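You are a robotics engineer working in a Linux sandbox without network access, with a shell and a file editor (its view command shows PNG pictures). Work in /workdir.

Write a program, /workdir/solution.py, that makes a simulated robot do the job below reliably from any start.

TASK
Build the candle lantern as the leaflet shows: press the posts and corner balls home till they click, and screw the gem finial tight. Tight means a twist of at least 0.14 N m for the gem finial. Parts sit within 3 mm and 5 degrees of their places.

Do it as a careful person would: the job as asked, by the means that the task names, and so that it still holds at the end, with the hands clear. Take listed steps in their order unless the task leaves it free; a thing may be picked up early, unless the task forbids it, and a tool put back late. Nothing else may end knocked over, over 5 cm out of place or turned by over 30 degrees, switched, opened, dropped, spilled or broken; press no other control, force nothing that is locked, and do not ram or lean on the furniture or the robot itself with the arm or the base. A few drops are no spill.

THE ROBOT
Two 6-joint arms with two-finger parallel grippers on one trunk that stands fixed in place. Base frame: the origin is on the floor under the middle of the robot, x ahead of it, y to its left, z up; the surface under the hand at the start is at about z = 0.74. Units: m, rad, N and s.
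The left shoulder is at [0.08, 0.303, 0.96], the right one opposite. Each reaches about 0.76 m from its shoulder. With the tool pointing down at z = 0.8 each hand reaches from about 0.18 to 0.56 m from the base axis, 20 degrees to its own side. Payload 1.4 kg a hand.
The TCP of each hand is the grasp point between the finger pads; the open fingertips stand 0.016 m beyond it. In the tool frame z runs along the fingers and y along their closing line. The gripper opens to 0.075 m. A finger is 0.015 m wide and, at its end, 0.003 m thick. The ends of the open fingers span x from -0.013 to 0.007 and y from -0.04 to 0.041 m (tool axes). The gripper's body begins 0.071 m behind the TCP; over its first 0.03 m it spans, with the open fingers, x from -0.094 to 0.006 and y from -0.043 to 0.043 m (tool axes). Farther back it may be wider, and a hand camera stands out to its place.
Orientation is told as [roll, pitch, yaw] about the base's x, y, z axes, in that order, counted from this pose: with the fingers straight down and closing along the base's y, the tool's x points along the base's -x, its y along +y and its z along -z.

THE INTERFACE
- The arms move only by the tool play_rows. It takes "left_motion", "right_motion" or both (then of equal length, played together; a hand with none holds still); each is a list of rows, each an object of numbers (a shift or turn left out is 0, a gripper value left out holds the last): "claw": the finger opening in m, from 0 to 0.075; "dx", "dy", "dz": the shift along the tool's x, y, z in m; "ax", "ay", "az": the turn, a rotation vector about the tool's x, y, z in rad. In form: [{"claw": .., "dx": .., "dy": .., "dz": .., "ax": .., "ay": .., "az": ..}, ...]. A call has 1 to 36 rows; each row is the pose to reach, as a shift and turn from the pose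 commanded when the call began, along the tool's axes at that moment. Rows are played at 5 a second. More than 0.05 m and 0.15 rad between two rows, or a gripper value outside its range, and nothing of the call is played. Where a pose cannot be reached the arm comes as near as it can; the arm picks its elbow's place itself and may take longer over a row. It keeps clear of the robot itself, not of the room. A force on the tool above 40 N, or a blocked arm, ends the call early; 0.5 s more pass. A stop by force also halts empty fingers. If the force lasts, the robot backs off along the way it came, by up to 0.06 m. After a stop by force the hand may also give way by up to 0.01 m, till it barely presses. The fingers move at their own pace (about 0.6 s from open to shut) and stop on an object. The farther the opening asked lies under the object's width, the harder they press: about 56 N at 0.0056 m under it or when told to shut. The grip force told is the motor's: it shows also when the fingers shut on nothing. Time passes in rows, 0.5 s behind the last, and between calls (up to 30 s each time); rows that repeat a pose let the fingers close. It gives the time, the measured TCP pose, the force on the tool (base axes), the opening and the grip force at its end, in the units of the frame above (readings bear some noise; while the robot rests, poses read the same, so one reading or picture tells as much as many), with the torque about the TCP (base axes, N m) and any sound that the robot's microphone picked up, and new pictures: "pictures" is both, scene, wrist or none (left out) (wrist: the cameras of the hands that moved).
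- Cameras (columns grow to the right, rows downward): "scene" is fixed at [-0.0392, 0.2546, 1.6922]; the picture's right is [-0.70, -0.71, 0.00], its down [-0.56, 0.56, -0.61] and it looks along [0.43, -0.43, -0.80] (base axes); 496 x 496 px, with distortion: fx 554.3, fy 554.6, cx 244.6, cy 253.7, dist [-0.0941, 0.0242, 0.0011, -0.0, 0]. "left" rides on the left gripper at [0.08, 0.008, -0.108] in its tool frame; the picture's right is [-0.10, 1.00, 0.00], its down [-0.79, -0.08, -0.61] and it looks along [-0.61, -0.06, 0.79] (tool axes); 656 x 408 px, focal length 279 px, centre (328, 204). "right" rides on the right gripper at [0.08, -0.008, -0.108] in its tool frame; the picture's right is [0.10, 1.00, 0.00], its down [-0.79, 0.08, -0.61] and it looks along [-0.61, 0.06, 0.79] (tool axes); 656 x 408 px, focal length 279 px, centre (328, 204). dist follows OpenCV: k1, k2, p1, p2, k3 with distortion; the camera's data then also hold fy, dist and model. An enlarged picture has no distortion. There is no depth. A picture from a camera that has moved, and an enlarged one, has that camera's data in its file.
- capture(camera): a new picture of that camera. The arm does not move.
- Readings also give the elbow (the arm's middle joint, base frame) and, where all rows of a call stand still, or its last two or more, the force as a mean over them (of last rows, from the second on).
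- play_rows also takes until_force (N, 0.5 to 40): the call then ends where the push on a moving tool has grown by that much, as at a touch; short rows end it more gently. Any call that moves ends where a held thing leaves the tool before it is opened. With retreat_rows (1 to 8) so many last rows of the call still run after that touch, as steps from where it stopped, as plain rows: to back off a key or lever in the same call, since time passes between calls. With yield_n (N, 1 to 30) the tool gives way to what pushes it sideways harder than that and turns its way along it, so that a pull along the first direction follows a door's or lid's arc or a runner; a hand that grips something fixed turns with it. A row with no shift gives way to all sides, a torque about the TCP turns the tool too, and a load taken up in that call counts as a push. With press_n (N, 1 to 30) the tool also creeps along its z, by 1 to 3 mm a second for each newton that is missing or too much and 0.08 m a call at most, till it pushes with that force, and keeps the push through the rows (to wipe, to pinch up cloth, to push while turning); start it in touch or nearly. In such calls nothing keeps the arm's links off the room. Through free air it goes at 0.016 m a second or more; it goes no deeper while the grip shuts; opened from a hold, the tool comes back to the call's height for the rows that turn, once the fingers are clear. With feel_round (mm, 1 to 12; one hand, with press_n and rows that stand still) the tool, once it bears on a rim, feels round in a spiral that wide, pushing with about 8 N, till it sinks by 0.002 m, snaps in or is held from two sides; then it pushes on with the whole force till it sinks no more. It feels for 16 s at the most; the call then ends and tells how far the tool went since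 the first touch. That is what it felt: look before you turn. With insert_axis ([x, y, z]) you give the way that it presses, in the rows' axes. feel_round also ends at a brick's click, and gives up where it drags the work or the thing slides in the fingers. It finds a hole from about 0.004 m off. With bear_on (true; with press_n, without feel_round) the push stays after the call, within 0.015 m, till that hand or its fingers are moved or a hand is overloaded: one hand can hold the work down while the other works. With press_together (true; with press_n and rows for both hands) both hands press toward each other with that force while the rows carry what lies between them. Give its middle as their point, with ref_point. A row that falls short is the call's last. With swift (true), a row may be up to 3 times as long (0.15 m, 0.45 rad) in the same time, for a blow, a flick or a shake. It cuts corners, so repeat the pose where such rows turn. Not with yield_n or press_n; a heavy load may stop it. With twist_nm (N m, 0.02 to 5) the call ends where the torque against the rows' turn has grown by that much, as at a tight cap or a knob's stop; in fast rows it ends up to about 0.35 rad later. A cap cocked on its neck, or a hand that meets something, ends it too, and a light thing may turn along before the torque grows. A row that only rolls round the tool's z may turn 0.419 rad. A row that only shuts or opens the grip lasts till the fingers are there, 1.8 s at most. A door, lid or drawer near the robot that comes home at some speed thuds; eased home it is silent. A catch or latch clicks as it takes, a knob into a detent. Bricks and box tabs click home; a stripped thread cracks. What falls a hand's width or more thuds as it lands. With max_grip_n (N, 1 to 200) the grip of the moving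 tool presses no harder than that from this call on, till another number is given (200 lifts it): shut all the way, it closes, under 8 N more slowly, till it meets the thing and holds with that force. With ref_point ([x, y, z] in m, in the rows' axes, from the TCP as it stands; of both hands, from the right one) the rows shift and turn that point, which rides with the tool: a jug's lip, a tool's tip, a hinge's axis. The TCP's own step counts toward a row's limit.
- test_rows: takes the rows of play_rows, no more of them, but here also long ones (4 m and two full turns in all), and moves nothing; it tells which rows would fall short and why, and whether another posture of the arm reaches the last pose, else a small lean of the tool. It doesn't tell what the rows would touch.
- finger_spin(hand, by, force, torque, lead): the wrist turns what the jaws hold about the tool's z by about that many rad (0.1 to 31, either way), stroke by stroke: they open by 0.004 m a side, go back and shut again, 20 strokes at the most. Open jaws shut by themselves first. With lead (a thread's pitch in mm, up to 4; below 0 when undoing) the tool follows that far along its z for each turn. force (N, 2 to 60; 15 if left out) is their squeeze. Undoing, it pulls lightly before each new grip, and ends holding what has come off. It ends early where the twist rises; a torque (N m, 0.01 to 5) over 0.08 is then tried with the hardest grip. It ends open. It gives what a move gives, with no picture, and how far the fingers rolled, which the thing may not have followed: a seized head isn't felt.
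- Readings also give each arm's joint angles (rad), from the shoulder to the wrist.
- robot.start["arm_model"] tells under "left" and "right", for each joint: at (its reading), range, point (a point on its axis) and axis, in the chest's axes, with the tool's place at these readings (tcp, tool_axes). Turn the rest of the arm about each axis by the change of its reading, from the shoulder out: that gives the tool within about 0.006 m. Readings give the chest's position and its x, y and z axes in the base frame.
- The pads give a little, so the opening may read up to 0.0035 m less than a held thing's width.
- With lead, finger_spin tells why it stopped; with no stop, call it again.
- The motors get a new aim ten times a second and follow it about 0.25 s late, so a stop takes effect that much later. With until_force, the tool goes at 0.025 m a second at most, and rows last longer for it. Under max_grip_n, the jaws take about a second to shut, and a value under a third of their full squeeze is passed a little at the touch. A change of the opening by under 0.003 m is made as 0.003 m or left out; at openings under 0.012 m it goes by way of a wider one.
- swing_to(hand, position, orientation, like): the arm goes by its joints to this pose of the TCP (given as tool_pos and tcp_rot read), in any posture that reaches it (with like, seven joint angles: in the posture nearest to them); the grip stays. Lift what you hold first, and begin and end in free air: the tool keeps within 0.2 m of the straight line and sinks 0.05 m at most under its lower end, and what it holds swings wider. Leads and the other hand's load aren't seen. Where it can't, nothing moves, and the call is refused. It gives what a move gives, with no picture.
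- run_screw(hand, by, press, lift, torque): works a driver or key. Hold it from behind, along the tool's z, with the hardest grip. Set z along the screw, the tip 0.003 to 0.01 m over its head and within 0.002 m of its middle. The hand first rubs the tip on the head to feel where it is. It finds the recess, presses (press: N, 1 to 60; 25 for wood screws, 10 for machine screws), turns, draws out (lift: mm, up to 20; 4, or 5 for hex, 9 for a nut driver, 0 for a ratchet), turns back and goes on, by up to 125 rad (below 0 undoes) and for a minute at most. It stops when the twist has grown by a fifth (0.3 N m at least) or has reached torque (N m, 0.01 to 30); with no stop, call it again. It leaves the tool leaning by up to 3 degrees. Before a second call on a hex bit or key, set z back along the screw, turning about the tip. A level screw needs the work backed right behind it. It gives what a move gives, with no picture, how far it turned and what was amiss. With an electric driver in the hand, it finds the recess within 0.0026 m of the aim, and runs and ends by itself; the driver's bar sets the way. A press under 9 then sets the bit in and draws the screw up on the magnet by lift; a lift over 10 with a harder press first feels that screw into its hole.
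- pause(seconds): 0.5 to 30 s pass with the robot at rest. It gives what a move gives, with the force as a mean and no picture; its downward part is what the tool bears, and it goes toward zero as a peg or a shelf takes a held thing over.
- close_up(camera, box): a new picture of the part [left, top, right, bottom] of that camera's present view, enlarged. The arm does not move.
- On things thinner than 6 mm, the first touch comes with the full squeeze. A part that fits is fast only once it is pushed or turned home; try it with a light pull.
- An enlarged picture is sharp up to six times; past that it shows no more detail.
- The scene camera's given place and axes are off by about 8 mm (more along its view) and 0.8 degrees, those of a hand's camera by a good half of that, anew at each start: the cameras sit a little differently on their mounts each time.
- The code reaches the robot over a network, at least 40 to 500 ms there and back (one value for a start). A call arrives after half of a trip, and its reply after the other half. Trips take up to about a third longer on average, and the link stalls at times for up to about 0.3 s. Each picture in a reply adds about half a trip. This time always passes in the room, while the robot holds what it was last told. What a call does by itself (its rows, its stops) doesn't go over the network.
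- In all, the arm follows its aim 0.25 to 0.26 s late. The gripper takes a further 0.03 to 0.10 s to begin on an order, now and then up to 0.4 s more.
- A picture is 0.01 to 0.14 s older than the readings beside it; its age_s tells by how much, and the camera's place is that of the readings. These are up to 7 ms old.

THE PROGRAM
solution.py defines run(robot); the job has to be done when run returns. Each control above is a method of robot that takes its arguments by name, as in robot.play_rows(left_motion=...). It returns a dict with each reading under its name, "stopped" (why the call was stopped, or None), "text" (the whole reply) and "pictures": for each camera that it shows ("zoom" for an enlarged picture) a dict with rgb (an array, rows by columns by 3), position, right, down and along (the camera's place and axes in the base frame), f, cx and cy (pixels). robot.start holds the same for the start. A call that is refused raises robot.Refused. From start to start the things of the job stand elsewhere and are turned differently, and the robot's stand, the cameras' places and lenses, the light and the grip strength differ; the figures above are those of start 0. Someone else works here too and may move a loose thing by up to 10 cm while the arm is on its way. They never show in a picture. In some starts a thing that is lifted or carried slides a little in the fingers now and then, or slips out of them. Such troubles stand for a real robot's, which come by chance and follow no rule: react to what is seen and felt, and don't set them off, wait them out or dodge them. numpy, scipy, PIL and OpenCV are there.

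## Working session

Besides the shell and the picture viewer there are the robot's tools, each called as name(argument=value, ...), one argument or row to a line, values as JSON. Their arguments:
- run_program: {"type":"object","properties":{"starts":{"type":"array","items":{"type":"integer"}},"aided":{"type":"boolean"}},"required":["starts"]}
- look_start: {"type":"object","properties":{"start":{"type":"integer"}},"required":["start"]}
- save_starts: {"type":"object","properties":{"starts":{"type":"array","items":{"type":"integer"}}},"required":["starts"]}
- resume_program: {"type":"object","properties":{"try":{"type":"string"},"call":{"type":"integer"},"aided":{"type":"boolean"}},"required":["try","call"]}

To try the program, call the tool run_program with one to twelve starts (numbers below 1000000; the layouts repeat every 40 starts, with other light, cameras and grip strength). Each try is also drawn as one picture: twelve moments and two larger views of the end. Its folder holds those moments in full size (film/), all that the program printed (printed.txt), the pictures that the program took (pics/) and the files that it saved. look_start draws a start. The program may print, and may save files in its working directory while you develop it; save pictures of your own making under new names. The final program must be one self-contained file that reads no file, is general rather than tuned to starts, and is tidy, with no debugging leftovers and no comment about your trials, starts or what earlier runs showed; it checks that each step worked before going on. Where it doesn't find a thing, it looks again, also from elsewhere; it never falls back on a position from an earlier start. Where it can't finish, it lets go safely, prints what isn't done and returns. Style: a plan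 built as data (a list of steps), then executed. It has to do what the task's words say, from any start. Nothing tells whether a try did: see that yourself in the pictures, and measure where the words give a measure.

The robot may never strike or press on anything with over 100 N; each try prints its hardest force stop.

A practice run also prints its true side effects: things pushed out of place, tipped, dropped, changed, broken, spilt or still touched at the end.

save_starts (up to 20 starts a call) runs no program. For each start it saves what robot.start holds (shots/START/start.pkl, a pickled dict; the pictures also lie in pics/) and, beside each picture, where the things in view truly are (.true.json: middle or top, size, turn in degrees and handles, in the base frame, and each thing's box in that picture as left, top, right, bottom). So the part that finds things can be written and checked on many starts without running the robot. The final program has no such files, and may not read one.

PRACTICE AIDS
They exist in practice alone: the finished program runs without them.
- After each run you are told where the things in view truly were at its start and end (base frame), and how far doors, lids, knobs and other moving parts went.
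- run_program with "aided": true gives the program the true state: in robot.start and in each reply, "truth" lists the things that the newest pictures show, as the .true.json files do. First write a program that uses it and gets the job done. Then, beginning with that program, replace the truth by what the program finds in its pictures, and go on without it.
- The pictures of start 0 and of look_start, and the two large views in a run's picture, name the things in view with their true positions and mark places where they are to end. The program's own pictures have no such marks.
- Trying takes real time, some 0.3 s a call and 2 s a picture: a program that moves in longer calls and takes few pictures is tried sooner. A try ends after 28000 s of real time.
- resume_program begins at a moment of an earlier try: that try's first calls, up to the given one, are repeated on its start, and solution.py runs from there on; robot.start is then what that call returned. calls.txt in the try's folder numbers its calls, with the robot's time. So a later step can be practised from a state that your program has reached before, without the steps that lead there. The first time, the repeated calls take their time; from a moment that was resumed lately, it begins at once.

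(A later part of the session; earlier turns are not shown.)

```bash
cd /workdir; sed -n 1,260p src/k_skills.py
```

```text
# ---------------------------------------------------------------------------
# Handling the parts
# ---------------------------------------------------------------------------

class Handler(Station):
    def steer(self, arm, goal, point=(0, 0, 0), within=(1, 1, 2), stride=8 * MM, hop=0):
        """Brings the tool to a pose in free air, till a point that rides with it is within so many mm of its place, and
        tells how far off it is. With a hop it comes from above, so that the joints need not reverse to go on down."""
        aim = goal
        for _ in range(4):
            if arm.glide(aim, stride, [raised(aim, hop)] if hop else []):
                raise Trouble(f"the {arm.name} hand was stopped ({arm.reply['stopped']})")
            miss = moved(goal, point) - moved(arm.pose(), point)
            close = np.abs(miss) < np.array(within) * MM
            if close.all() or np.linalg.norm(miss) > 8 * MM:
                break
            aim = pose(-miss * np.where(close, 1, 0.15)) @ goal
        return np.linalg.norm(miss)

    def approach(self, arm, part, grasp, gape):
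        """Comes up to a part with open fingers, looking on the way."""
        planned, far = part.pose() @ grasp, standoff(part.kind, grasp)
        self.travel(arm, backed(far)(planned), min(part.kind.width + gape, WIDEST))
        if part.parent is self.rack:
            self.look(arm, [self.rack])
        for distance in (far - 14 * MM, 0):
            seen = self.look(arm, [part], [arm])[part]
            shift = gap(part.pose() @ grasp, planned)
            if not seen and part.parent not in self.arms:
                arm.glide(backed(far)(planned))
                self.lose(part)
            if part.kind is BALL and np.linalg.norm(shift[3:]) > 5 * DEG:
                grasp = inv(part.pose()) @ pose(part.pose()[:3, 3], planned[:3, :3]) @ pose(-BALL.pad)
                shift = gap(part.pose() @ grasp, planned)
            if np.linalg.norm(shift[:3]) > 15 * MM or np.linalg.norm(shift[3:]) > 14 * DEG:
                arm.glide(backed(far)(planned))
                raise Trouble(f"the {part.name} lies otherwise than it seemed")
            within = (1.5, 1.5, 3) if distance else (0.8, 0.8, 1) if part.parent in self.arms else (1.2, 1.2, 1.5)
            miss = self.steer(arm, backed(distance)(part.pose() @ grasp), within=within)
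        if miss > 3 * MM:
            arm.glide(backed(far)(planned))
            raise Trouble(f"the fingers do not get round the {part.name}")
        return grasp

    def close(self, arm, part, grasp):
        """Shuts the fingers on a part, which they centre and square up between them."""
        kind = part.kind
        widest = (part.parent.opening if part.parent in self.arms else kind.width) + MM
        arm.grip(0)
        if not kind.narrowest < arm.opening < widest:
            arm.grip(kind.width + GAPE)
            arm.glide(backed(standoff(kind, grasp))(arm.pose()))
            part.loosen(4 * part.play)
            raise Trouble(f"the fingers did not get hold of the {part.name}")
        pinch = grasp @ pose(kind.pad)
        step = gap(inv(arm.pose()) @ part.pose() @ pinch, pose(kind.pad)) * (1, 0, 1, kind is BALL, 1, kind is BALL)
        T = nudged(pose(kind.pad), step) @ inv(pinch)
        lever = carry(pose(kind.pad), T)
        cov, play = (lever @ spread(np.array(shifts) * MM, np.array(turns) * DEG) @ lever.T for shifts, turns in (
            ((1.2, 0.3, 1.2), (8, 8, 8) if kind is BALL else (1, 2.5, 1)), ((1.5, 0.2, 1.5), (0.7, 3, 0.7))))
        part.put(arm, T, cov, play)
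        arm.held = part

    def check_hold(self, arm):
        """Looks at what the hand holds: it may have slid in the fingers, or out of them."""
        part = arm.held
        part.loosen(0.05 * part.play)
        if arm.opening < 0.75 * part.kind.narrowest:
            self.lose(part)
        if not self.look(arm, [part])[part]:
            part.loosen(16 * part.play)
            self.look(arm, [part])

    def pick(self, arm, part, grasp, gape):
        height = max(0.035, part.kind.entry + HOVER) if part.parent is self.plinth else 0.035
        self.close(arm, part, self.approach(arm, part, grasp, gape))
        arm.glide(raised(arm.pose(), height), 6 * MM)
        self.check_hold(arm)

    def let_go(self, arm, gape=SLACK):
        """Opens the fingers and draws the hand back from the part."""
        part = arm.held
        distance, arm.held = standoff(part.kind, inv(part.T)), None
        arm.grip(part.kind.width + gape)
        way = -arm.pose()[:3, 2] + (UP if gape == SLACK else 0)
        arm.glide(pose(unit(way) * distance) @ arm.pose(), 8 * MM)

    def put_down(self, arm):
        """Lays the held part on a free, level spot, as it can rest if the hand allows, else as it is held."""
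        part, kind, room, options = arm.held, arm.held.kind, self.room(arm), []
        spots = TABLE_SPOTS[(np.linalg.norm((TABLE_SPOTS - arm.chain.base)[:, :2], axis=1) < 0.42) & (TABLE_SPOTS[:, 0] > 0.25)]
        for penalty, attitude in [(0, rest) for rest in kind.rests[:1]] + [(20, part.pose())]:
            for yaw in np.arange(12) * 30 * DEG:
                T = pose(R=(yawed(yaw) @ attitude)[:3, :3]) @ pose(-kind.middle)
                points = moved(T, skin(kind))
                ground = room.heights(spots[:, None] + points)
                level = (ground[..., 5].max(1) - ground[..., 0].min(1) < MM) & (ground[:, 0, 0] < TABLE + MAT + MM)
                places = np.array([pose(np.r_[spot[:2], z - points[:, 2].min()]) @ T
                                   for spot, z in zip(spots[level], ground[level, 0, 0])]).reshape(-1, 4, 4)
                tools = places @ inv(part.T)
                costs = room.costs(arm.chain, tools, spheres_at(kind.width + SLACK), [lifted(0.04)]) + steepness(tools)
                options += zip(costs + penalty + 5 * np.linalg.norm(places[:, :3, 3] - part.pose()[:3, 3], axis=1), places)
        for cost, place in sorted(options, key=lambda option: option[0])[:20]:
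            tool = place @ inv(part.T)
            if cost < NEVER and arm.reaches([raised(tool, 0.03), tool]):
                self.travel(arm, raised(tool, 0.03))
                arm.glide(raised(tool, -2 * MM), 5 * MM, touching=True)
                self.let_go(arm)
                part.put(self.belief, place, spread(3 * MM, 4 * DEG), spread(2.5 * MM, 3 * DEG))
                return self.look(arm, [part])[part] or self.lose(part)
        raise Trouble(f"there is no place to put the {part.name} down")

    def meet(self, giver, options, costs):
        """Brings the held part to where the other hand can come to one of the options, and tells which."""
        taker, part = self.other(giver), giver.held
        for _, place, option in meetings(self.room(), giver, taker, options, costs, self.rng):
            if giver.reaches([place @ inv(part.T)]):
                self.park(taker)
                self.travel(giver, place @ inv(part.T))
                self.check_hold(giver)
                return option
        raise Trouble(f"the hands cannot meet at the {part.name}")

    def hand_over(self, giver, values):
        """Passes the held part to the other hand, in the grasp of least value."""
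        taker, part, kind = self.other(giver), giver.held, giver.held.kind
        options = (kind.turns[::1 if kind.spins else 2, None] @ kind.grasps).reshape(-1, 4, 4)
        costs = np.tile(values + awkwardness(kind), len(options) // len(values))
        usable = costs < NEVER
        costs[usable] += crowding(kind, inv(part.T), options[usable])
        grasp = self.meet(giver, options, costs)
        grasp = self.approach(taker, part, grasp, GAPE)
        distance = standoff(kind, inv(part.T))
        self.close(taker, part, grasp)
        giver.held = None
        giver.grip(kind.width + GAPE)
        giver.glide(backed(distance)(giver.pose()), 8 * MM)
        self.look(giver, [part])
        self.check_hold(taker)

    def inspect(self, arm):
        """Shows the underside of the held part to the other hand's camera."""
        viewer, part = self.other(arm), arm.held
        ways = itertools.product(np.arange(0, 2 * math.pi, 0.5), (0.45, 0.65))
        options = np.array([backed(0.04)(tool_pose((0, 0, 0), yaw, math.pi - tilt)) for yaw, tilt in ways])
        option = self.meet(arm, options, crowding(part.kind, inv(part.T), options))
        self.travel(viewer, part.pose() @ option, 30 * MM)
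        self.look(viewer, [part])
        if self.unsure(part):
            raise Trouble(f"the hole of the {part.name} does not show")

    def unsure(self, ball):
        """Whether it is still open which way the hole of a held ball points."""
        across = ball.pose()[:3, :2]
        return np.trace(across.T @ self.belief.relation(ball, ball.parent)[1][3:, 3:] @ across) > (4 * DEG) ** 2

    def values(self, kind, seat, hand_overs, without):
        """For each arm and grasp, the cost of getting the part into its seat from there."""
        room = self.room(without=without)
        direct = {arm: place_costs(room, arm, kind, seat, kind.grasps).min(0) for arm in self.arms}
        values = direct
        for _ in range(hand_overs):
            values = {arm: np.minimum(direct[arm], (pair_costs(kind) + values[self.other(arm)]).min(1)) for arm in self.arms}
        return values

    def fetch(self, parts, seat):
        """Picks up the one of the parts that is easiest to bring into the seat."""
        kind, room, choices = parts[0].kind, self.room(), []
        for part in parts:
            self.settle(part)
        for hand_overs, gape in ((0, GAPE), (2, GAPE), (2, SLACK)):
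            if not choices or min(choice[0] for choice in choices) > (HAND_OVER + 8 if gape == GAPE else 30):
                values = self.values(kind, seat, hand_overs, parts)
                for part, arm in itertools.product(parts, self.arms):
                    costs = pick_costs(room, arm, part, gape) + values[arm] + 3 * (gape < GAPE)
                    for k, g in zip(*np.unravel_index(np.argsort(costs, axis=None)[:40], costs.shape)):
                        if costs[k, g] < NEVER:
                            choices.append((costs[k, g], arm, part, kind.turns[k] @ kind.grasps[g], gape))
        for cost, arm, part, grasp, gape in sorted(choices, key=lambda choice: choice[0]):
            self.park(self.other(arm))
            if arm.reaches([backed(standoff(kind, grasp))(part.pose() @ grasp), part.pose() @ grasp]):
                log("FETCH", part.name, arm.name, "cost %.1f" % cost, "tilt %.0f" % (math.acos(-(part.pose() @ grasp)[2, 2]) / DEG), grasp[:3, 3] / MM)
                return self.pick(arm, part, grasp, gape)
        raise Trouble(f"no hand can take the {parts[0].name}")


# ---------------------------------------------------------------------------
# Putting the lantern together
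# ---------------------------------------------------------------------------

THREAD, PITCH = 6 * MM, 1 * MM      # of the stud that takes the finial
TWIST = 0.17                        # N m; tight is 0.14


class Fitting:
    """A part in a hand, the seat that it is to go into, and the bodies beside the seat that guide it."""

    def __init__(self, arm, mate, seat, guides=()):
        self.arm, self.part, self.mate, self.seat, self.guides = arm, arm.held, mate, seat, list(guides)
        self.viewers = [arm]

    def tool(self, height, aside=(0, 0)):
        """The tool pose that has the part so high over its seat."""
        return pose(np.r_[aside, height]) @ self.mate.pose() @ self.seat @ inv(self.part.T)

    def miss(self):
        """How far the part is from its seat, as shift and turn."""
        return gap(self.part.pose(), self.mate.pose() @ self.seat)

    def point(self):
        return self.part.T[:3, 3]


class Builder(Handler):
    def __init__(self, robot):
        super().__init__(robot)
        self.seated, self.target, self.bearing, self.resisted = {}, None, 4.0, False

    def watch(self, fitting):
        """Has the free hand's camera look on from the side."""
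        arm, part, entry = fitting.arm, fitting.part, fitting.part.kind.entry
        viewer = self.other(arm)
        points = np.vstack([moved(fitting.tool(height) @ part.T, skin(part.kind)[:8]) for height in (entry + 6 * MM, entry / 2)])
        rooms = [self.room(viewer, other_at=fitting.tool(height)) for height in (entry + HOVER, 0)]
        facing = part.pose()[:3, 1] if part.kind.deep else unit(arm.pose()[:3, 1] * (1, 1, 0))
        for T in lookouts(rooms, viewer, points, facing, (arm.shape, arm.pose()), self.rng):
            if viewer.reaches([T]):
                self.travel(viewer, T, None if viewer.opening < 20 * MM else 14 * MM)
                self.aim = arm.chain, arm.pose()
                return fitting.viewers.append(viewer)

    def survey(self, fitting):
        """Looks how the held part stands to its seat; tells whether the seat is still there."""
        mate, seen = fitting.mate, []
        self.check_hold(fitting.arm)
        for viewer in fitting.viewers if mate is not self.belief else ():
            seen.append(self.look(viewer, [mate], *([guide] for guide in fitting.guides))[mate])
            if viewer is not fitting.arm:
                self.look(viewer, [fitting.part])
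        return any(seen) or False not in seen

    def line_up(self, fitting, step, aside):
        """Brings the part just over its seat, by eye."""
        arm, within = fitting.arm, 0.7 * step.within / MM
        for attempt in range(4):
            if not self.survey(fitting):
                arm.glide(raised(arm.pose(), 0.02))
                self.lose(fitting.mate.root())
            miss = fitting.miss() - np.r_[aside, step.kind.entry, 0, 0, 0]
            log("ALIGN", miss / U)
            if np.linalg.norm(miss[:2]) > 20 * MM:
                raise Trouble(f"the seat for the {fitting.part.name} has moved")
            if attempt and np.linalg.norm(miss[:2]) < step.within and np.linalg.norm(miss[3:]) < 1.2 * DEG:
                return
            self.steer(arm, fitting.tool(step.kind.entry + 6 * MM, aside), fitting.point(), (within, within, 4), 5 * MM, 9 * MM)

    def lower(self, fitting, height, aside):
        """Takes the part down to a height over its seat, or till it bears; tells how high it then is."""
```

```bash
cd /workdir; sed -n 260,430p src/k_skills.py; cat src/l_plan.py
```

```text
        """Takes the part down to a height over its seat, or till it bears; tells how high it then is."""
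        arm = fitting.arm
        for _ in range(20):
            before = fitting.miss()[2]
            goal = max(height, before - np.clip(12 * arm.give(fitting.point()), 10 * MM, 24 * MM))
            arm.glide(fitting.tool(goal, aside), 5 * MM, touching=True)
            if goal == height or before - fitting.miss()[2] < 3 * MM:
                break
        if fitting.miss()[2] > height + 3 * MM:
            arm.press(7, fitting.point())
        log("DOWN", fitting.miss() / U)
        return fitting.miss()[2]

    def insert(self, fitting, step):
        """Takes the part into the mouth of its seat, trying a little aside where it stands on the rim."""
        entry = step.kind.entry
        for attempt in range(7):
            aside = turn(UP * 2.4 * attempt)[:2, 0] * min(max(attempt - 2, 0), 3) * 0.6 * MM
            if len(fitting.viewers) == 1 and attempt == (0 if step.kind.deep else 2):
                self.watch(fitting)
            self.line_up(fitting, step, aside)
            if self.lower(fitting, max(entry - 9 * MM, -2 * MM), aside) < max(entry - 3.5 * MM, entry / 2):
                return
            self.survey(fitting)
            fitting.arm.glide(fitting.tool(entry + 12 * MM), 5 * MM)
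        raise Trouble(f"the {fitting.part.name} does not go in")

    def set_in(self, fitting, step):
        """Takes the part all the way down, and presses it home if it is one that clicks."""
        arm, kind = fitting.arm, step.kind
        for height in (0.6 * kind.entry, 0.2 * kind.entry, -2 * MM, -2 * MM) if kind.deep else (-2 * MM,):
            if fitting.miss()[2] > max(height, 0) + 2 * MM:
                if kind.deep:
                    self.survey(fitting)
                self.lower(fitting, height, fitting.miss()[:2] * (not kind.deep))
        for force in step.pushes:
            if not arm.sounds and fitting.miss()[2] < 6 * MM:
                arm.press(force, fitting.point())
                log("PUSHED", force, fitting.miss() / U, arm.sounds)
        self.survey(fitting)
        log("IN", fitting.miss() / U)
        if not (arm.sounds or kind.deep) and (step.pushes or fitting.miss()[2] > 2.8 * MM):
            arm.glide(fitting.tool(kind.entry + HOVER), 6 * MM)
            fitting.part.loosen(spread(0, 8 * DEG) if kind is BALL else fitting.part.play)
            raise Trouble(f"the {fitting.part.name} does not go home")
        if kind is FINIAL:
            arm.swivel(-FIRST_TURN, 0.1, self.bearing, fitting.point(), TWIST)
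            fitting.seat = fitting.seat @ yawed(fitting.miss()[5])

    def release(self, fitting, fast):
        """Lets the part go and looks whether it sits in its seat, unless it is fast there."""
        arm, part, mate = fitting.arm, fitting.part, fitting.mate
        self.let_go(arm)
        if mate is self.belief:
            part.put(mate, fitting.seat, 2 * ON_TABLE, ON_TABLE)
            return self.look(arm, [part])[part] or self.lose(part)
        part.put(mate, fitting.seat, IN_SEAT if fast else spread(1.2 * MM, 1.5 * DEG), IN_SEAT)
        mate.root().loosen(0.1 * ON_TABLE)
        seen = [self.look(viewer, [mate], [part])[part] for viewer in fitting.viewers]
        log("SEATED", seen, fitting.miss() / U)
        if False in seen and not any(seen) and not fast:
            self.lose(part)
        if not fast and (np.linalg.norm(fitting.miss()[:3]) > 4.5 * MM or tilt_of(inv(fitting.seat) @ part.T) > 7 * DEG):
            raise Trouble(f"the {part.name} does not sit in its seat")
        part.expect(mate, fitting.seat, [0.5 * MM] * 3 + [DEG, DEG, 1 if part.kind is FINIAL else DEG])

    def fit_in(self, step, mate, seat):
        """One move towards getting a part into a seat; tells whether it is in."""
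        kind, there = step.kind, mate.pose() @ seat
        arm = next((arm for arm in self.arms if arm.held), None)
        if not arm:
            loose = [body for body in self.located() if body.kind is kind and body not in self.seated.values()]
            self.fetch([body for body in loose if body.parent is mate is not self.belief] or loose, there)
            return False
        self.check_hold(arm)
        costs = place_costs(self.room(), arm, kind, there, inv(arm.held.T)[None])[:, 0]
        log("PLACE costs", np.sort(costs)[:3])
        if costs.min() > HAND_OVER + 6:
            values = self.values(kind, there, 1, ())[self.other(arm)]
            if values.min() + HAND_OVER < costs.min():
                self.hand_over(arm, values)
                return False
        if kind is BALL and self.unsure(arm.held):
            self.inspect(arm)
            log("INSPECT", arm.held.T[:3, 2])
            return False
        self.park(self.other(arm))
        guides = [body for body in self.located() if body.parent is mate and body.kind is step.guide
                  and np.linalg.norm((body.T - seat)[:2, 3]) < 0.08]
        for k in np.argsort(costs)[:(costs < NEVER).sum()]:
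            fitting = Fitting(arm, mate, seat @ kind.turns[k], guides)
            if arm.reaches([fitting.tool(kind.entry + HOVER), fitting.tool(0)]):
                self.travel(arm, fitting.tool(kind.entry + HOVER))
                arm.sounds = ""
                self.insert(fitting, step)
                self.set_in(fitting, step)
                self.release(fitting, bool(step.pushes))
                self.seated[step.name] = fitting.part
                return True
        name = arm.held.name
        self.put_down(arm)
        raise Trouble(f"the {name} cannot be brought to its seat")

    def assemble(self, step):
        return self.fit_in(step, self.bodies[step.mate], step.seat)

    def tighten(self, step):
        """One stroke on the finial; tells whether it is down on the roof and tight."""
        finial, roof, choices = self.bodies["finial"], self.bodies[step.mate], []
        if finial.parent is not roof:
            self.seated = {name: part for name, part in self.seated.items() if part is not finial}
            self.fit_in(step, roof, raised(step.seat, THREAD))
            return False
        for arm in self.arms:
            choices += strokes(self.room(without=[finial]), arm, finial)
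        for _, arm, grasp, angle in sorted(choices, key=lambda choice: choice[0])[:240:6]:
            self.park(self.other(arm))
            if arm.reaches([finial.pose() @ yawed(-part) @ grasp for part in np.linspace(0, angle, 8)]):
                self.close(arm, finial, self.approach(arm, finial, grasp, GAPE))
                fitting = Fitting(arm, roof, step.seat)
                tight = self.turn_down(fitting, angle)
                fitting.seat = raised(step.seat, np.clip(fitting.miss()[2], 0, THREAD)) @ yawed(fitting.miss()[5])
                self.release(fitting, True)
                return tight
        raise Trouble("no hand can turn the finial")

    def turn_down(self, fitting, angle):
        """Turns the held finial. Near the end it goes in short pieces, and bears harder if the lantern goes along.
        It is tight when it is down, has met the twist, and meets it again as soon as it is turned on."""
        arm, roof = fitting.arm, fitting.mate
        while angle > 20 * DEG:
            free = (fitting.miss()[2] - 0.9 * MM) / PITCH * 2 * math.pi
            piece, before = min(angle, max(free, 45 * DEG)), roof.pose()
            met, turned = arm.swivel(-piece, 0.12 if free > piece / 2 else 0.06, self.bearing, fitting.point(), TWIST)
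            self.plinth.loosen(spread(0, (0, 0, 4 * DEG)))
            self.look(arm, [fitting.part], [roof])
            log("TURNED", met, turned / DEG, fitting.miss() / U, "roof %.1f" % (gap(roof.pose(), before)[5] / DEG), arm.sounds)
            angle += turned
            again, self.resisted = self.resisted, met
            if met and again and abs(turned) < 15 * DEG:
                return fitting.miss()[2] < 1.2 * MM
            if gap(roof.pose(), before)[5] < -6 * DEG:
                self.bearing = min(self.bearing + 6, 22)
        return False

    def work_place(self):
        """The place for the plinth at which upright hands reach over the whole lantern with most ease."""
        here = pose(self.plinth.pose()[:3, 3] * (1, 1, 0) + TABLE * UP, yawed(yaw_of(self.plinth.pose()))[:3, :3])
        moves = np.array([(0, 0, 0)] + list(itertools.product(np.arange(0.31, 0.42, 0.01) - here[0, 3],
                                                              np.arange(-0.1, 0.101, 0.01), np.arange(-2, 3) * 12 * DEG)))
        places = np.array([nudged(here, np.r_[x, y, 0, 0, 0, yaw]) for x, y, yaw in moves])
        foot = np.array(list(itertools.product(*[np.linspace(-0.07, 0.07, 8)] * 2, (0,))))
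        ground = self.room(without=[self.plinth]).heights(foot @ places[:, :3, :3].transpose(0, 2, 1) + places[:, None, :3, 3])
        costs = np.where(ground[..., 4].max(1) > TABLE + MM, NEVER, 5 + 25 * np.linalg.norm(moves * (1, 1, 0.1), axis=1))
        costs[0] = 0
        for kind, seat in HIGH_SEATS:
            tools = places[:, None] @ raised(seat, kind.entry + HOVER) @ kind.turns @ tool_pose((0, 0, kind.top))
            source = next(body for body in self.located() if body.kind is kind).pose()[:3, 3]
            costs += np.min([np.minimum(0.012 / np.maximum(arm.chain.solve(tools)[1].max(1), 0.001) ** 2, 25)
                             + 3 * (np.linalg.norm((source - arm.chain.base)[:2]) > 0.47) for arm in self.arms], axis=0)
        log("WORK PLACE", moves[costs.argmin()], "cost %.1f, staying %.1f" % (costs.min(), costs[0]))
        return places[costs.argmin()] if costs.argmin() else None

    def bring_near(self, step):
        """Moves the plinth only if the hands would not reach well over it where it stands."""
        if self.plinth.parent is self.belief:
            self.target = self.work_place()
        return self.target is None or self.fit_in(step, self.belief, self.target)


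# ---------------------------------------------------------------------------
# The plan
# ---------------------------------------------------------------------------

Step = collections.namedtuple("Step", "name skill kind mate seat within pushes guide", defaults=(None, None, None, MM, (), None))


def seat_at(x, y, z, quarter=0):
    return pose(np.array([x, y, z]) * MM, QUARTERS[quarter])


FAR_TO_NEAR = {"far left": (1, 1), "far right": (1, -1), "near left": (-1, 1), "near right": (-1, -1)}
PLAN = [
    Step("plinth within reach", Builder.bring_near, PLINTH, within=4 * MM),
    Step("cup in the ring", Builder.assemble, CUP, "plinth", seat_at(0, 0, 20)),
    Step("candle in the cup", Builder.assemble, CANDLE, "cup", seat_at(0, 0, 4)),
    *(Step(f"{corner} post", Builder.assemble, POST, "plinth", seat_at(50 * x, 50 * y, 20), pushes=(18, 26, 32))
      for corner, (x, y) in FAR_TO_NEAR.items()),
    Step("mirror pane at the back", Builder.assemble, MIRROR, "plinth", seat_at(50, 0, 20, 1), guide=POST),
    Step("left lattice pane", Builder.assemble, PANE, "plinth", seat_at(0, 50, 20), guide=POST),
    Step("right lattice pane", Builder.assemble, PANE, "plinth", seat_at(0, -50, 20), guide=POST),
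    Step("front lattice pane", Builder.assemble, PANE, "plinth", seat_at(-50, 0, 20, 1), guide=POST),
    Step("top frame", Builder.assemble, FRAME, "plinth", seat_at(0, 0, 120), guide=POST),
    *(Step(f"{corner} ball", Builder.assemble, BALL, "frame", seat_at(53 * x, 53 * y, 22.3), pushes=(12, 20, 28))
      for corner, (x, y) in FAR_TO_NEAR.items()),
    Step("roof", Builder.assemble, ROOF, "frame", seat_at(0, 0, 14.3)),
    Step("gem finial on its stud", Builder.assemble, FINIAL, "roof", raised(seat_at(0, 0, 37.5), THREAD), 0.7 * MM),
    Step("gem finial screwed tight", Builder.tighten, FINIAL, "roof", seat_at(0, 0, 37.5), 0.7 * MM),
]
HIGH_SEATS = [(step.kind, step.seat) for step in PLAN if step.kind in (MIRROR, PANE)] + [(FINIAL, seat_at(0, 0, 178))]
MOVES, SETBACKS = 70, 12    # the most that one step may take


def carry_out(builder, step):
    """Works on a step until it reports that it is done; after a setback it looks again and goes on from there."""
    setbacks, builder.shunned = [], []
    for _ in range(MOVES):
        missing = builder.missing()
        try:
            builder.search(missing)
            if step.skill(builder, step):
                return
        except (Trouble, builder.robot.Refused) as trouble:
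            log("TROUBLE", step.name, ":", trouble)
            setbacks += [str(trouble)] * (4 if builder.missing() and missing else 1)
            builder.shunned += [builder.aim] if builder.aim else []
            if len(setbacks) >= SETBACKS:
                break
    raise Trouble(setbacks[-1] if setbacks else "it does not come to an end")


def withdraw(builder):
    """Puts down what the hands hold and takes them away from the work."""
    for arm in builder.arms * 2:
        try:
            if arm.held:
                builder.put_down(arm)
            builder.park(arm)
        except (Trouble, builder.robot.Refused) as trouble:
            print(f"While clearing the {arm.name} hand: {trouble}.")


def run(robot):
    builder = Builder(robot)
    left = list(PLAN)
    try:
        while left:
            carry_out(builder, left[0])
            left.pop(0)
    except Trouble as trouble:
        print(f"Stopped at '{left[0].name}': {trouble}.")
    withdraw(builder)
    print("Not done: " + "; ".join(step.name for step in left) + "." if left else "The lantern is built.")
```

```bash
cd /workdir; cat src/d_vision.py; cat dev/hook.py dev/m2.py dev/build.sh dev/lg.sh dev/off.py
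```

```text
# ---------------------------------------------------------------------------
# Pictures and the fitting of shapes to them
# ---------------------------------------------------------------------------

DIRECTIONS = 12


class Lens:
    """A camera's pinhole data and its place as the robot reads it."""

    def __init__(self, data):
        self.height, self.width = np.shape(data["rgb"])[:2]
        self.f, self.centre = float(data["f"]), np.float32([data["cx"], data["cy"]]) - 0.5
        axes = np.array([data["right"], data["down"], data["along"]]).T
        self.read_pose = pose(data["position"], Rotation.from_matrix(axes).as_matrix())

    def project(self, points):
        return points[..., :2] / np.maximum(points[..., 2:], 1e-3) * self.f + self.centre

    def rays(self, pixels):
        flat = (np.asarray(pixels, float) - self.centre) / self.f
        return unit(np.concatenate([flat, np.ones(flat.shape[:-1] + (1,))], -1))

    def shows(self, points, border=3):
        u, v = np.moveaxis(self.project(points), -1, 0)
        return ((points[..., 2] > 0.03) & (u > border) & (v > border)
                & (u < self.width - 1 - border) & (v < self.height - 1 - border))


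class Picture(Lens):
    """One picture with the edge maps derived from it."""

    def __init__(self, data, level=160.0):
        super().__init__(data)
        self.level = level
        self.rgb = np.asarray(data["rgb"], np.float32)
        self.soft = cv2.GaussianBlur(self.rgb, (0, 0), 0.8)
        wide = cv2.GaussianBlur(self.rgb, (0, 0), 1.2)
        self.slopes = [cv2.Sobel(wide, cv2.CV_32F, 1 - k, k) / 8 for k in (0, 1)]
        steepness = np.sqrt((self.slopes[0] ** 2 + self.slopes[1] ** 2).mean(2))
        self.floor = float(np.clip(2.2 * np.median(steepness), 1.5, 4.0))
        self.maps = {}

    def sample(self, pixels):
        pixels = np.asarray(pixels, np.float32)
        return cv2.remap(self.soft, pixels.reshape(len(pixels), -1, 2), None, cv2.INTER_LINEAR,
                         borderMode=cv2.BORDER_REPLICATE).reshape(pixels.shape[:-1] + (3,))

    def share(self, tint, pixels):
        """The share of the pixels (last axis but one) that have this tint."""
        if tint not in self.maps:
            red, _, blue = np.moveaxis(self.soft, 2, 0)
            warmth, light = (red - blue) / (red + blue + 10), self.soft.mean(2) / self.level
            self.maps[tint] = (warmth > tint[0]) & (warmth < tint[1]) & (light > tint[2]) & (light < tint[3])
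        u, v = np.moveaxis(np.rint(pixels).astype(np.int32), -1, 0)
        inside = (u >= 0) & (v >= 0) & (u < self.width) & (v < self.height)
        return (self.maps[tint].take(v * self.width + u, mode="clip") & inside).sum(-1) / np.maximum(inside.sum(-1), 1)

    def edge_maps(self, slack):
        """Per direction, how well an edge within about slack pixels stands out from its surroundings."""
        if 0 not in self.maps:
            xx, yy, xy = ((a * b).mean(2) for a, b in ((self.slopes[0],) * 2, (self.slopes[1],) * 2, self.slopes))
            root = np.sqrt((xx - yy) ** 2 + 4 * xy ** 2)
            strength = root / (root + self.floor ** 2)
            angle = np.arctan2(2 * xy, xx - yy)
            self.maps[0] = np.array([strength * np.maximum(np.cos(angle - 2 * math.pi * k / DIRECTIONS), 0) ** 4
                                     for k in range(DIRECTIONS)], np.float32)
        if slack not in self.maps:
            disc = cv2.getStructuringElement(cv2.MORPH_ELLIPSE, (2 * (slack // 2) + 1,) * 2)
            near = [cv2.GaussianBlur(cv2.dilate(m, disc), (0, 0), 0.5 * slack) for m in self.maps[0]]
            self.maps[slack] = np.array([m - 0.5 * cv2.blur(m, (8 * slack + 15,) * 2) for m in near])
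        return self.maps[slack]

    def edge_score(self, slack, pixels, directions):
        u, v = np.rint(pixels[..., 0]).astype(np.int32), np.rint(pixels[..., 1]).astype(np.int32)
        inside = (u >= 0) & (v >= 0) & (u < self.width) & (v < self.height)
        index = (directions * self.height + v) * self.width + u
        return self.edge_maps(slack).take(index, mode="clip") * inside


def direction_bins(normals):
    return np.rint(np.arctan2(normals[..., 1], normals[..., 0]) * DIRECTIONS / math.pi).astype(np.int32) % DIRECTIONS


class Outline:
    """The edges of a shape at pose T that a camera can see, as they would lie in a picture."""

    def __init__(self, picture, camera, shape, T, screens=(), limit=500):
        self.picture = picture
        eye, to_camera = camera[:3, 3], inv(camera)
        own_eye = moved(inv(T), eye)
        points, tangents, weights, dark = shape.edges(own_eye)
        self.whole = weights.sum()
        keep = np.flatnonzero(picture.shows(moved(to_camera @ T, points), 5))
        keep = keep[~shape.hides(own_eye, points[keep])]
        for screen, place, margin in screens:
            keep = keep[~screen.hides(moved(inv(place), eye), moved(inv(place) @ T, points[keep]), margin)]
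        self.seen = weights[keep].sum()
        everywhere = picture.project(moved(to_camera @ T, points[keep])).astype(np.float32)
        if len(keep) > limit:
            keep = keep[np.linspace(0, len(keep) - 1, limit).astype(int)]
        self.points, self.weights, self.dark = points[keep], weights[keep], dark[keep]
        world = moved(T, self.points)
        c = moved(to_camera, world)
        self.pixels = picture.project(c)
        lens = np.zeros((len(c), 2, 3))
        lens[:, 0, 0] = lens[:, 1, 1] = 1
        lens[:, :, 2] = -c[:, :2] / c[:, 2:]
        self.scale = picture.f / c[:, 2]
        lens = lens * self.scale[:, None, None] @ to_camera[:3, :3]
        self.flow = np.concatenate([lens, np.cross((world - T[:3, 3])[:, None], lens)], 2)
        along = np.einsum("nij,nj->ni", lens, tangents[keep] @ T[:3, :3].T)
        self.weights = self.weights * np.clip(1.5 * np.linalg.norm(along, axis=1) / self.scale, 0, 1)
        self.along = unit(along)
        self.normals = self.along[:, ::-1] * [1, -1]
        self.jacobian = np.einsum("ni,nij->nj", self.normals, self.flow)
        aside, ahead = (np.abs(np.float32(way) @ everywhere.T - np.float32((way * self.pixels).sum(1))[:, None])
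                        for way in (self.normals, self.along))
        crowded = ((aside > 0.6) & (aside < 3) & (ahead < 0.5 * shape.spacing * MM * self.scale[:, None])).any(1)
        self.weights = self.weights * np.where(crowded, 0.25, 1)

    def candidates(self, reach):
        """Offsets and strengths of the picture's edges on a line across each point."""
        steps = np.arange(-reach - 2, reach + 3.0)
        pixels = (self.pixels[:, None, None] + steps[:, None, None] * self.normals[:, None, None]
                  + np.array([-2.0, 0, 2])[:, None] * self.along[:, None, None])
        colours = self.picture.sample(pixels)
        across = (colours[:, 2:] - colours[:, :-2]).mean(2) / 2
        lengthwise = (colours[:, 1:-1, 2] - colours[:, 1:-1, 0]) / 4
        steep = np.sqrt((across ** 2).mean(2))
        left, mid, right = steep[:, :-2], steep[:, 1:-1], steep[:, 2:]
        offsets = steps[2:-2] + np.clip(0.5 * (left - right) / np.minimum(left - 2 * mid + right, -1e-6), -0.5, 0.5)
        strength = mid ** 2 / (mid ** 2 + self.picture.floor ** 2 + 6 * (lengthwise[:, 1:-1] ** 2).mean(2))
        wrong_side = self.dark[:, None] * across[:, 1:-1].sum(2) > 0
        strength = strength * ((mid > left) & (mid >= right)) * np.where(wrong_side, 0.15, 1)
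        return offsets, strength * (0.6 + 0.4 * mid / (mid.max(1, keepdims=True) + 1e-6))


class Fit:
    """A fitted pose; info is what the pictures alone tell about it, around the point T nudged by pull."""

    def __init__(self, T, info=None, pull=None, support=0.0, seen=0.0, length=0.0, surprise=0.0):
        self.T, self.info, self.pull, self.support, self.seen, self.length = T, info, pull, support, seen, length
        self.score = support - 0.004 * surprise
        self.evidence = length * (self.score - 0.4)


def rough_steps(outlines, cov, wanted):
    """The few most promising steps from the outlines' pose, by a coarse-to-fine random search."""
    flow = np.concatenate([o.flow for o in outlines])
    values, vectors = np.linalg.eigh(cov)
    root = vectors * np.sqrt(np.maximum(values, 0))
    _, travel, axes = np.linalg.svd((flow @ root).reshape(-1, 6) / math.sqrt(len(flow)), full_matrices=False)
    root = root @ axes.T
    slack = 2
    while np.prod(np.maximum(2.2 * travel / slack, 1)) > 3000:
        slack *= 2
    rng = np.random.default_rng(0)
    cells = np.prod(np.maximum(2.2 * travel / slack, 1))
    draws = rng.normal(size=(int(200 + 3 * cells), 6)) * np.where(travel > slack / 3, 1.25, 0)
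    draws[0] = 0
    while True:
        score = 0
        for o in outlines:
            shifts = (draws @ (o.flow @ root).reshape(-1, 6).T).astype(np.float32).reshape(len(draws), -1, 2)
            score = score + o.picture.edge_score(slack, o.pixels + shifts, direction_bins(o.normals)) @ o.weights
        score = score / sum(o.weights.sum() for o in outlines) - 0.004 * (draws ** 2).sum(1)
        draws, best = draws[np.argsort(-score)], []
        while len(draws) and len(best) < (wanted if slack == 1 else 12):
            best.append(draws[0])
            draws = draws[np.linalg.norm((draws - draws[0]) * travel, axis=1) > max(2.5, slack)]
        if slack == 1:
            return [root @ z for z in best]
        jitter = rng.normal(size=(150, 1, 6)) * np.minimum(0.45 * slack / np.maximum(travel, 1e-9), 0.8)
        jitter[0] = 0
        draws, slack = (np.array(best) + jitter).reshape(-1, 6), slack // 2


def refine(pictures, camera, shape, start, prior, cov, screens):
    """Pulls the shape's edges onto the pictures' edges, from a start within a few pixels."""
    T, stiffness = start, np.linalg.inv(cov)
    for widths in ((2.0, 1.6, 1.3, 1.0), (1.0, 0.8, 0.8, 0.8)):
        outlines = [o for o in (Outline(p, camera, shape, T, screens) for p in pictures) if len(o.points) > 3]
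        if not outlines:
            return Fit(T)
        offsets, strength = (np.concatenate(part) for part in zip(*(o.candidates(6) for o in outlines)))
        jacobian, weights, scale = (np.concatenate([getattr(o, name) for o in outlines])
                                    for name in ("jacobian", "weights", "scale"))
        variance = (0.4 ** 2 + (0.08 * MM * scale) ** 2) * max(4, weights.sum() / 30)
        step, away = np.zeros(6), gap(T, prior)
        for width in widths:
            misfit = offsets - (jacobian @ step)[:, None]
            match = strength * np.exp(-0.5 * misfit ** 2 / (width ** 2 + (0.1 * MM * scale[:, None]) ** 2))
            share = match / (match.sum(1, keepdims=True) + 0.15)
            trust = weights * share.sum(1) / variance
            target = (share * offsets).sum(1) / np.maximum(share.sum(1), 1e-9)
            info, pull = jacobian.T * trust @ jacobian, jacobian.T @ (trust * target)
            step = np.linalg.solve(info + stiffness, pull - stiffness @ away)
        T = nudged(T, step)
    support = weights @ match.max(1) / weights.sum()
    away = gap(T, prior)
    seen = min(1.0, sum(o.seen for o in outlines) / outlines[0].whole)
    return Fit(T, info, pull - info @ step, support, seen, sum(o.seen for o in outlines), away @ stiffness @ away)


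def fit_shape(pictures, camera, shape, T, cov, screens=(), tries=3):
    """The pose near T (covariance cov) at which the shape explains the pictures best."""
    outlines = [o for o in (Outline(p, camera, shape, T, screens, 200) for p in pictures) if len(o.points) > 3]
    if not outlines:
        return Fit(T)
    fits = [refine(pictures, camera, shape, nudged(T, step), T, cov, screens)
            for step in rough_steps(outlines, cov, tries)]
    return max(fits, key=lambda fit: fit.score)


def sightings(picture, camera, kind, rests, allowed):
    """(score, pose) of the best places on the table at which the picture shows such a thing, for each way to lie."""
    eye, axes = camera[:3, 3], camera[:3, :3]
    size = kind.radius * picture.f / (1.15 * (eye[2] - TABLE))
    slack = int(np.clip(2 ** round(math.log2(size / 9)), 1, 8))
    floor = TABLE + (0 if kind in FLAT else MAT / 2)
    pixels = np.mgrid[0:picture.width:slack, 0:picture.height:slack].reshape(2, -1).T
    rays, tiles = picture.rays(pixels) @ axes.T, np.floor(pixels / (0.4 * picture.f)) @ [1, 100]
    found = []
    for number, rest in enumerate(rests):
        spots = eye + rays * (floor + moved(rest, kind.middle)[2] - eye[2]) / np.minimum(rays[:, 2:], -0.05)
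        usable = allowed(spots)
        for tile in np.unique(tiles[usable]):
            here = spots[usable & (tiles == tile)]
            shifts = np.float32((here - here.mean(0)) @ axes)[:, None]
            for yaw in kind.yaws(rest, 1.3 * slack / min(size, 90)):
                T = pose(here.mean(0), (yawed(yaw) @ rest)[:3, :3]) @ pose(-kind.middle)
                score = placings(picture, inv(camera) @ T, kind, shifts, slack)
                for _ in range(3):
                    best = score.argmax()
                    found.append((score[best], number, pose(here[best] - here.mean(0)) @ T))
                    score[np.linalg.norm(here - here[best], axis=1) < 0.7 * kind.radius] = 0
    kept = []
    for score, number, T in sorted(found, key=lambda entry: -entry[0])[:300]:
        middle = moved(T, kind.middle)
        if score > 0 and all(number != n or np.linalg.norm(middle - m) > 0.7 * kind.radius for _, _, n, m in kept):
            kept.append((score, T, number, middle))
    return [entry[:2] for entry in kept]


def placings(picture, view, kind, shifts, slack):
    """How well edges and colour match a thing at this pose in the camera's frame, for each of the shifts."""
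    core, score = np.float32(moved(view, kind.core)), np.zeros(len(shifts))
    likely = picture.share(kind.tint, picture.project(core[::4] + shifts)) > 0.3
    if likely.any():
        eye = inv(view)[:3, 3]
        points, tangents, weights, _ = kind.shape.edges(eye)
        marks = np.searchsorted(np.cumsum(weights), (np.arange(60) + 0.5) / 60 * weights.sum())
        marks = marks[~kind.shape.hides(eye, points[marks])]
        seen = np.float32(moved(view, points[marks]))
        along = picture.project(seen + MM * tangents[marks] @ view[:3, :3].T) - picture.project(seen)
        edges = picture.edge_score(slack, picture.project(seen + shifts[likely]), direction_bins(along[:, ::-1] * [1, -1]))
        colour = picture.share(kind.tint, picture.project(core + shifts[likely]))
        score[likely] = (edges.mean(1) + 0.1) * np.minimum(1.25 * colour, 1)
    return score


def ball_attitudes(picture, camera, T):
    """The two likeliest poses of a ball at T that turn its hole towards the camera, if any do."""
    view = inv(camera) @ T
    steps = np.arange(3000) + 0.5
    ways = np.c_[np.cos(2.4 * steps), np.sin(2.4 * steps), 1 - steps / 1500]
    ways[:, :2] *= np.sqrt(1 - ways[:, 2:] ** 2)
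    ways = ways[ways @ unit(view[:3, 3]) < -0.25]
    first = unit(np.cross(ways, (0.6, 0.8, 0)))
    angles = np.linspace(0, 2 * math.pi, 20, endpoint=False)[:, None, None]
    ring = (np.cos(angles) * first + np.sin(angles) * np.cross(ways, first)).transpose(1, 0, 2)
    hole, lip, flat, rim = (picture.project(view[:3, 3] + (8 * ways[:, None] + radius * ring) * MM)
                            for radius in (2, 3.7, 6.2, 8.26))
    slack = 4 if picture.f / view[2, 3] > 3 / MM else 2
    edges = sum(picture.edge_score(slack, circle, direction_bins(
        (np.roll(circle, 1, 1) - np.roll(circle, -1, 1))[..., ::-1] * [1, -1])).mean(1) for circle in (lip, rim)) / 2
    inside, around = (picture.sample(circle).mean(2) for circle in (hole, flat))
    contrast = np.abs(around.mean(1) - inside.mean(1)) / (around.mean(1) + inside.mean(1) + 10)
    score, found = edges + np.minimum(contrast, 0.25) - around.std(1) / around.mean(1), []
    while len(found) < 2 and score.max() > 0.35:
        way = ways[score.argmax()]
        swing = Rotation.align_vectors([-camera[:3, :3] @ way], [T[:3, 2]])[0]
        found.append(pose(T[:3, 3], swing.as_matrix() @ T[:3, :3]))
        score[ways @ way > 0.97] = 0
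    return found


def hole_score(picture, camera, holed, blank):
    """How well the edges of a ball's hole show, less the unevenness of the flat around it."""
    ring = np.array([(r * math.cos(a), r * math.sin(a), -8) for r in (5.2, 6.2, 7.2) for a in np.arange(24) * 15 * DEG])
    flat = picture.sample(picture.project(moved(inv(camera) @ holed.T, ring * MM))).mean(1)
    gain = (holed.support * holed.length - blank.support * blank.length) / max(holed.length - blank.length, 20)
    return gain - 1.5 * min(flat.std() / flat.mean(), 0.15)


def fit_part(picture, camera, body, T, cov, screens, tries=3):
    """As fit_shape; a ball may also have its hole anywhere else."""
    fit = blank = fit_shape([picture], camera, body.shape, T, cov, screens, tries)
    if getattr(body, "kind", None) is not BALL or fit.seen < 0.3:
        return fit
    sight, options = unit(camera[:3, 3] - T[:3, 3]), []
    if sight @ T[:3, 2] < -0.2:
        swing = Rotation.align_vectors([UP if sight[2] > 0.4 else sight], [T[:3, 2]])[0].as_matrix()
        blank = fit_shape([picture], camera, body.shape, pose(T[:3, 3], swing @ T[:3, :3]), cov, screens, tries)
        hidden = fit.length < blank.length + 20
        options.append((0.25 if hidden else hole_score(picture, camera, fit, blank) + 0.12, fit))
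    for there in ball_attitudes(picture, camera, max(fit, blank, key=lambda entry: entry.evidence).T):
        holed = fit_shape([picture], camera, body.shape, there, spread(0.5 * MM, 4 * DEG), screens, 1)
        options.append((hole_score(picture, camera, holed, blank), holed))
    return max(options + [(0.24, blank)], key=lambda option: option[0])[1]

# ======================= development hook =======================
import pickle,time,io,sys,os,traceback
np.set_printoptions(suppress=True,linewidth=200,precision=2)
U=np.array([MM]*3+[DEG]*3)
LOG=open('log.txt','w');STATE=dict(n=0,pic=0,t=0);T00=time.process_time()
def log(*a):print('[%d %.0f %.0fs]'%(STATE['n'],STATE['t'],time.process_time()-T00),*a,file=LOG,flush=True)
def brief(r):
    o=[]
    for h in('left','right'):
        if STATE.get('hand')in(h,'both') and h+'_force' in r:o.append('F%s T%s w%.1f'%(np.round(r[h+'_force'],0),np.round(r[h+'_torque'],2),r[h+'_opening']*1e3))
    ex={k:v for k,v in r.items() if not k.startswith(('left','right','chest')) and k not in('text','t','pictures','truth') and v}
    return ' '.join(o)+' '+(str(ex) if ex else '')
class Spy:
    def __init__(s,r):s.r=r;s.start=r.start;s.Refused=r.Refused
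    def __getattr__(s,n):
        f=getattr(s.r,n)
        def g(**k):
            STATE['n']+=1;r=f(**k);STATE['t']=r.get('t',STATE['t']);STATE['hand']=k.get('hand') or ('left' if 'left_motion' in k else 'right')
            if r.get('truth'):STATE['truth']=r['truth']
            if n=='test_rows':
                if 'every row is in reach' not in r['text']:log('test_rows',r['text'][:260].replace('\n',' '))
            elif n not in('capture','close_up'):
                rows=k.get('left_motion')or k.get('right_motion')or[]
                log(n,STATE['hand'][0],len(rows),np.array([rows[-1].get(x,0) for x in ROW_KEYS])/U if rows else'',{a:b for a,b in k.items() if'motion'not in a}or'',brief(r))
                if set(k)&{'press_n','twist_nm','by'} or r.get('stopped'):log('   TEXT',' | '.join(l for l in r['text'].split('\n') if not l.startswith(('left','right','chest','t:')))[:500])
            return r
        return g
def overlay(S,camera,pic,body,fit,tag):
    if not SAVE:return
    im=(255*(pic.rgb[:,:,::-1]/255.)**.85).astype(np.uint8)
    if fit.T is not None:
        o=Outline(pic,camera,body.shape,fit.T,STATE['screens'],1200)
        for u in o.pixels:cv2.circle(im,tuple(np.int32(u*16)),9,(0,0,255),-1,cv2.LINE_AA,4)
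    cv2.putText(im,tag,(4,400),0,.55,(0,255,0),2)
    os.makedirs('o',exist_ok=True);cv2.imwrite('o/%04d_%s.jpg'%(STATE['n'],getattr(body,'name','').replace(' ','')),im,[cv2.IMWRITE_JPEG_QUALITY,85])
SAVE=True
def wrap(cls,name):
    f=getattr(cls,name)
    def d(g):setattr(cls,name,lambda *a,**k:g(f,*a,**k));return g
    return d
@wrap(Station,'screens')
def _(f,*a,**k):STATE['screens']=f(*a,**k);return STATE['screens']
@wrap(Station,'measure')
def _(f,S,camera,pictures,body,*a,**k):
    C=camera.pose();before=inv(C)@body.pose();r=f(S,camera,pictures,body,*a,**k);fit=S.fit
    d=gap(C@inv(camera.pose())@body.pose(),C@before)/U
    log('  measure',camera.name[0],body.name,r,'sup %.2f seen %.2f surp %.0f'%(fit.support,fit.seen,getattr(fit,'surprise',-1)),'moved',np.round(d,1),'z%.1f'%(pictures.f/279))
    if r is not None:overlay(S,C,pictures,body,fit,'%d %s %.2f'%(STATE['n'],body.name,fit.support))
    return r
@wrap(Station,'examine')
def _(f,S,camera,wide,body,guess):
    fit,T,pic=f(S,camera,wide,body,guess)
    log('  examine',body.name,'sup %.2f seen %.2f col %.2f'%(fit.support,fit.seen,fit.colour),np.round(moved(fit.T,body.kind.middle),3),'tilt %.0f/%.0f'%(tilt_of(fit.T)/DEG,tilt_of(T)/DEG))
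    overlay(S,camera.pose(),S.picture,body,fit,'%d ?%s %.2f c%.2f'%(STATE['n'],body.name,fit.support,fit.colour))
    return fit,T,pic
KINDS={n:v for n,v in globals().items() if isinstance(v,Kind)}
def report(S):
    for b in S.located():
        T=b.pose();log('   ',b.name,getattr(b.parent,'name','room'),np.round(moved(T,b.kind.middle)*1e3,1),'yaw %.0f tilt %.0f'%(yaw_of(T)/DEG,tilt_of(T)/DEG))
def checkpoint(S,tag):
    class P(pickle.Pickler):
        def persistent_id(s,o):
            if isinstance(o,Spy):return'robot'
            if isinstance(o,Kind):return[n for n,v in KINDS.items() if v is o][0]
            if isinstance(o,type) and globals().get(o.__name__)is o and o.__module__==Station.__module__:return o.__name__
    keep={k:S.__dict__.pop(k) for k in('fit','picture') if k in S.__dict__}
    with open('ck%04d.pkl'%STATE['n'],'wb') as f:P(f).dump((S,STATE['n']))
    S.__dict__.update(keep);log('CHECKPOINT',tag)
def restore(robot,path):
    class Un(pickle.Unpickler):
        def persistent_load(s,i):return robot if i=='robot' else globals()[i]
    S,STATE['n']=Un(open(path,'rb')).load();return S
RESUME=None;UPTO=99
def FIX(S):pass
def run(robot):
    spy=Spy(robot);S=None;troubles=[]
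    global log
    log0=log
    def log(*a):
        log0(*a)
        if a[0]=='TROUBLE':troubles.append('%d %s'%(STATE['n'],str(a[3])[:48].replace('the ','')))
    try:
        if RESUME:
            S=restore(spy,RESUME if isinstance(RESUME,str) else RESUME(robot));FIX(S)
        else:
            S=Builder(spy);S.done=0
        STATE['S']=S
        while S.done<min(UPTO,len(PLAN)):
            step=PLAN[S.done];checkpoint(S,step.name)
            carry_out(S,step);S.done+=1
        checkpoint(S,'end')
    except Trouble as e:print('STOP',step.name,e)
    except Exception:log(traceback.format_exc());print(traceback.format_exc()[-500:])
    try:report(S);withdraw(S)
    except Exception:log(traceback.format_exc());print(traceback.format_exc()[-300:])
    print('calls',STATE['n'],'done',S.done,'; '.join(troubles)[:400])
#!/bin/bash
# build.sh [dev-main]: solution.py from the modules (+ hook and a dev main)
cd /workdir
if [ -n "$1" ]; then cat src/*.py dev/hook.py dev/$1.py > solution.py; else cat src/*.py > solution.py; fi
python -c "import solution" && wc -l solution.py; rm -rf __pycache__
#!/bin/bash
# lg.sh RUN START [from] [to] [grep -v pattern]
f=/workdir/runs/$(printf %03d $1)_start$2/log.txt; [ -f $f ] || f=$(ls /workdir/runs/$(printf %03d $1)_*/log.txt | head -1)
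awk -v a=${3:-0} -v b=${4:-99999} '{if(substr($1,1,1)=="["){n=substr($1,2)+0} if(n>=a&&n<=b)print}' $f | sed -E 's/^\[([0-9]+) [0-9]+ [0-9]+s\]/\1/; s/ +/ /g; s/play_rows/pl/; s/measure/m/' | grep -Ev "${5:-^$}" | cut -c1-${W:-170}
# offline loader with checkpoints
import os,pickle,glob,json,time
os.chdir('/workdir/tmp')
for f in sorted(glob.glob('/workdir/src/*.py'))+['/workdir/dev/hook.py']:exec(compile(open(f).read(),f,'exec'))
def ck(run,start,n=None):
    fs=sorted(glob.glob('/workdir/runs/%03d_start%d/ck*.pkl'%(run,start)))
    f=fs[-1] if n is None else [x for x in fs if int(x[-8:-4])==n][0]
    return restore(None,f)
def runpic(run,name):
    f=glob.glob('/workdir/runs/%03d_*%s/pics/%s*.json'%(run[0],'start%d'%run[1],name))
    f=[x for x in f if 'true' not in x][0];d=json.load(open(f));d['rgb']=cv2.imread(f[:-5]+'.png')[:,:,::-1];return d
def callpic(run,start,n):
    d='/workdir/runs/%03d_start%d/'%(run,start)
    calls=[l.split() for l in open(d+'calls.txt') if l[0].isdigit()]
    ns=[int(c[0]) for c in calls if c[3] in('capture','close_up')]
    fs=sorted((f for f in glob.glob(d+'pics/*.png') if not os.path.basename(f).startswith('000')),key=lambda f:int(os.path.basename(f).split('_')[0]))
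    f=fs[ns.index(n)-len(ns)];j=json.load(open(f[:-4]+'.json'));j['rgb']=cv2.imread(f)[:,:,::-1];return j
```

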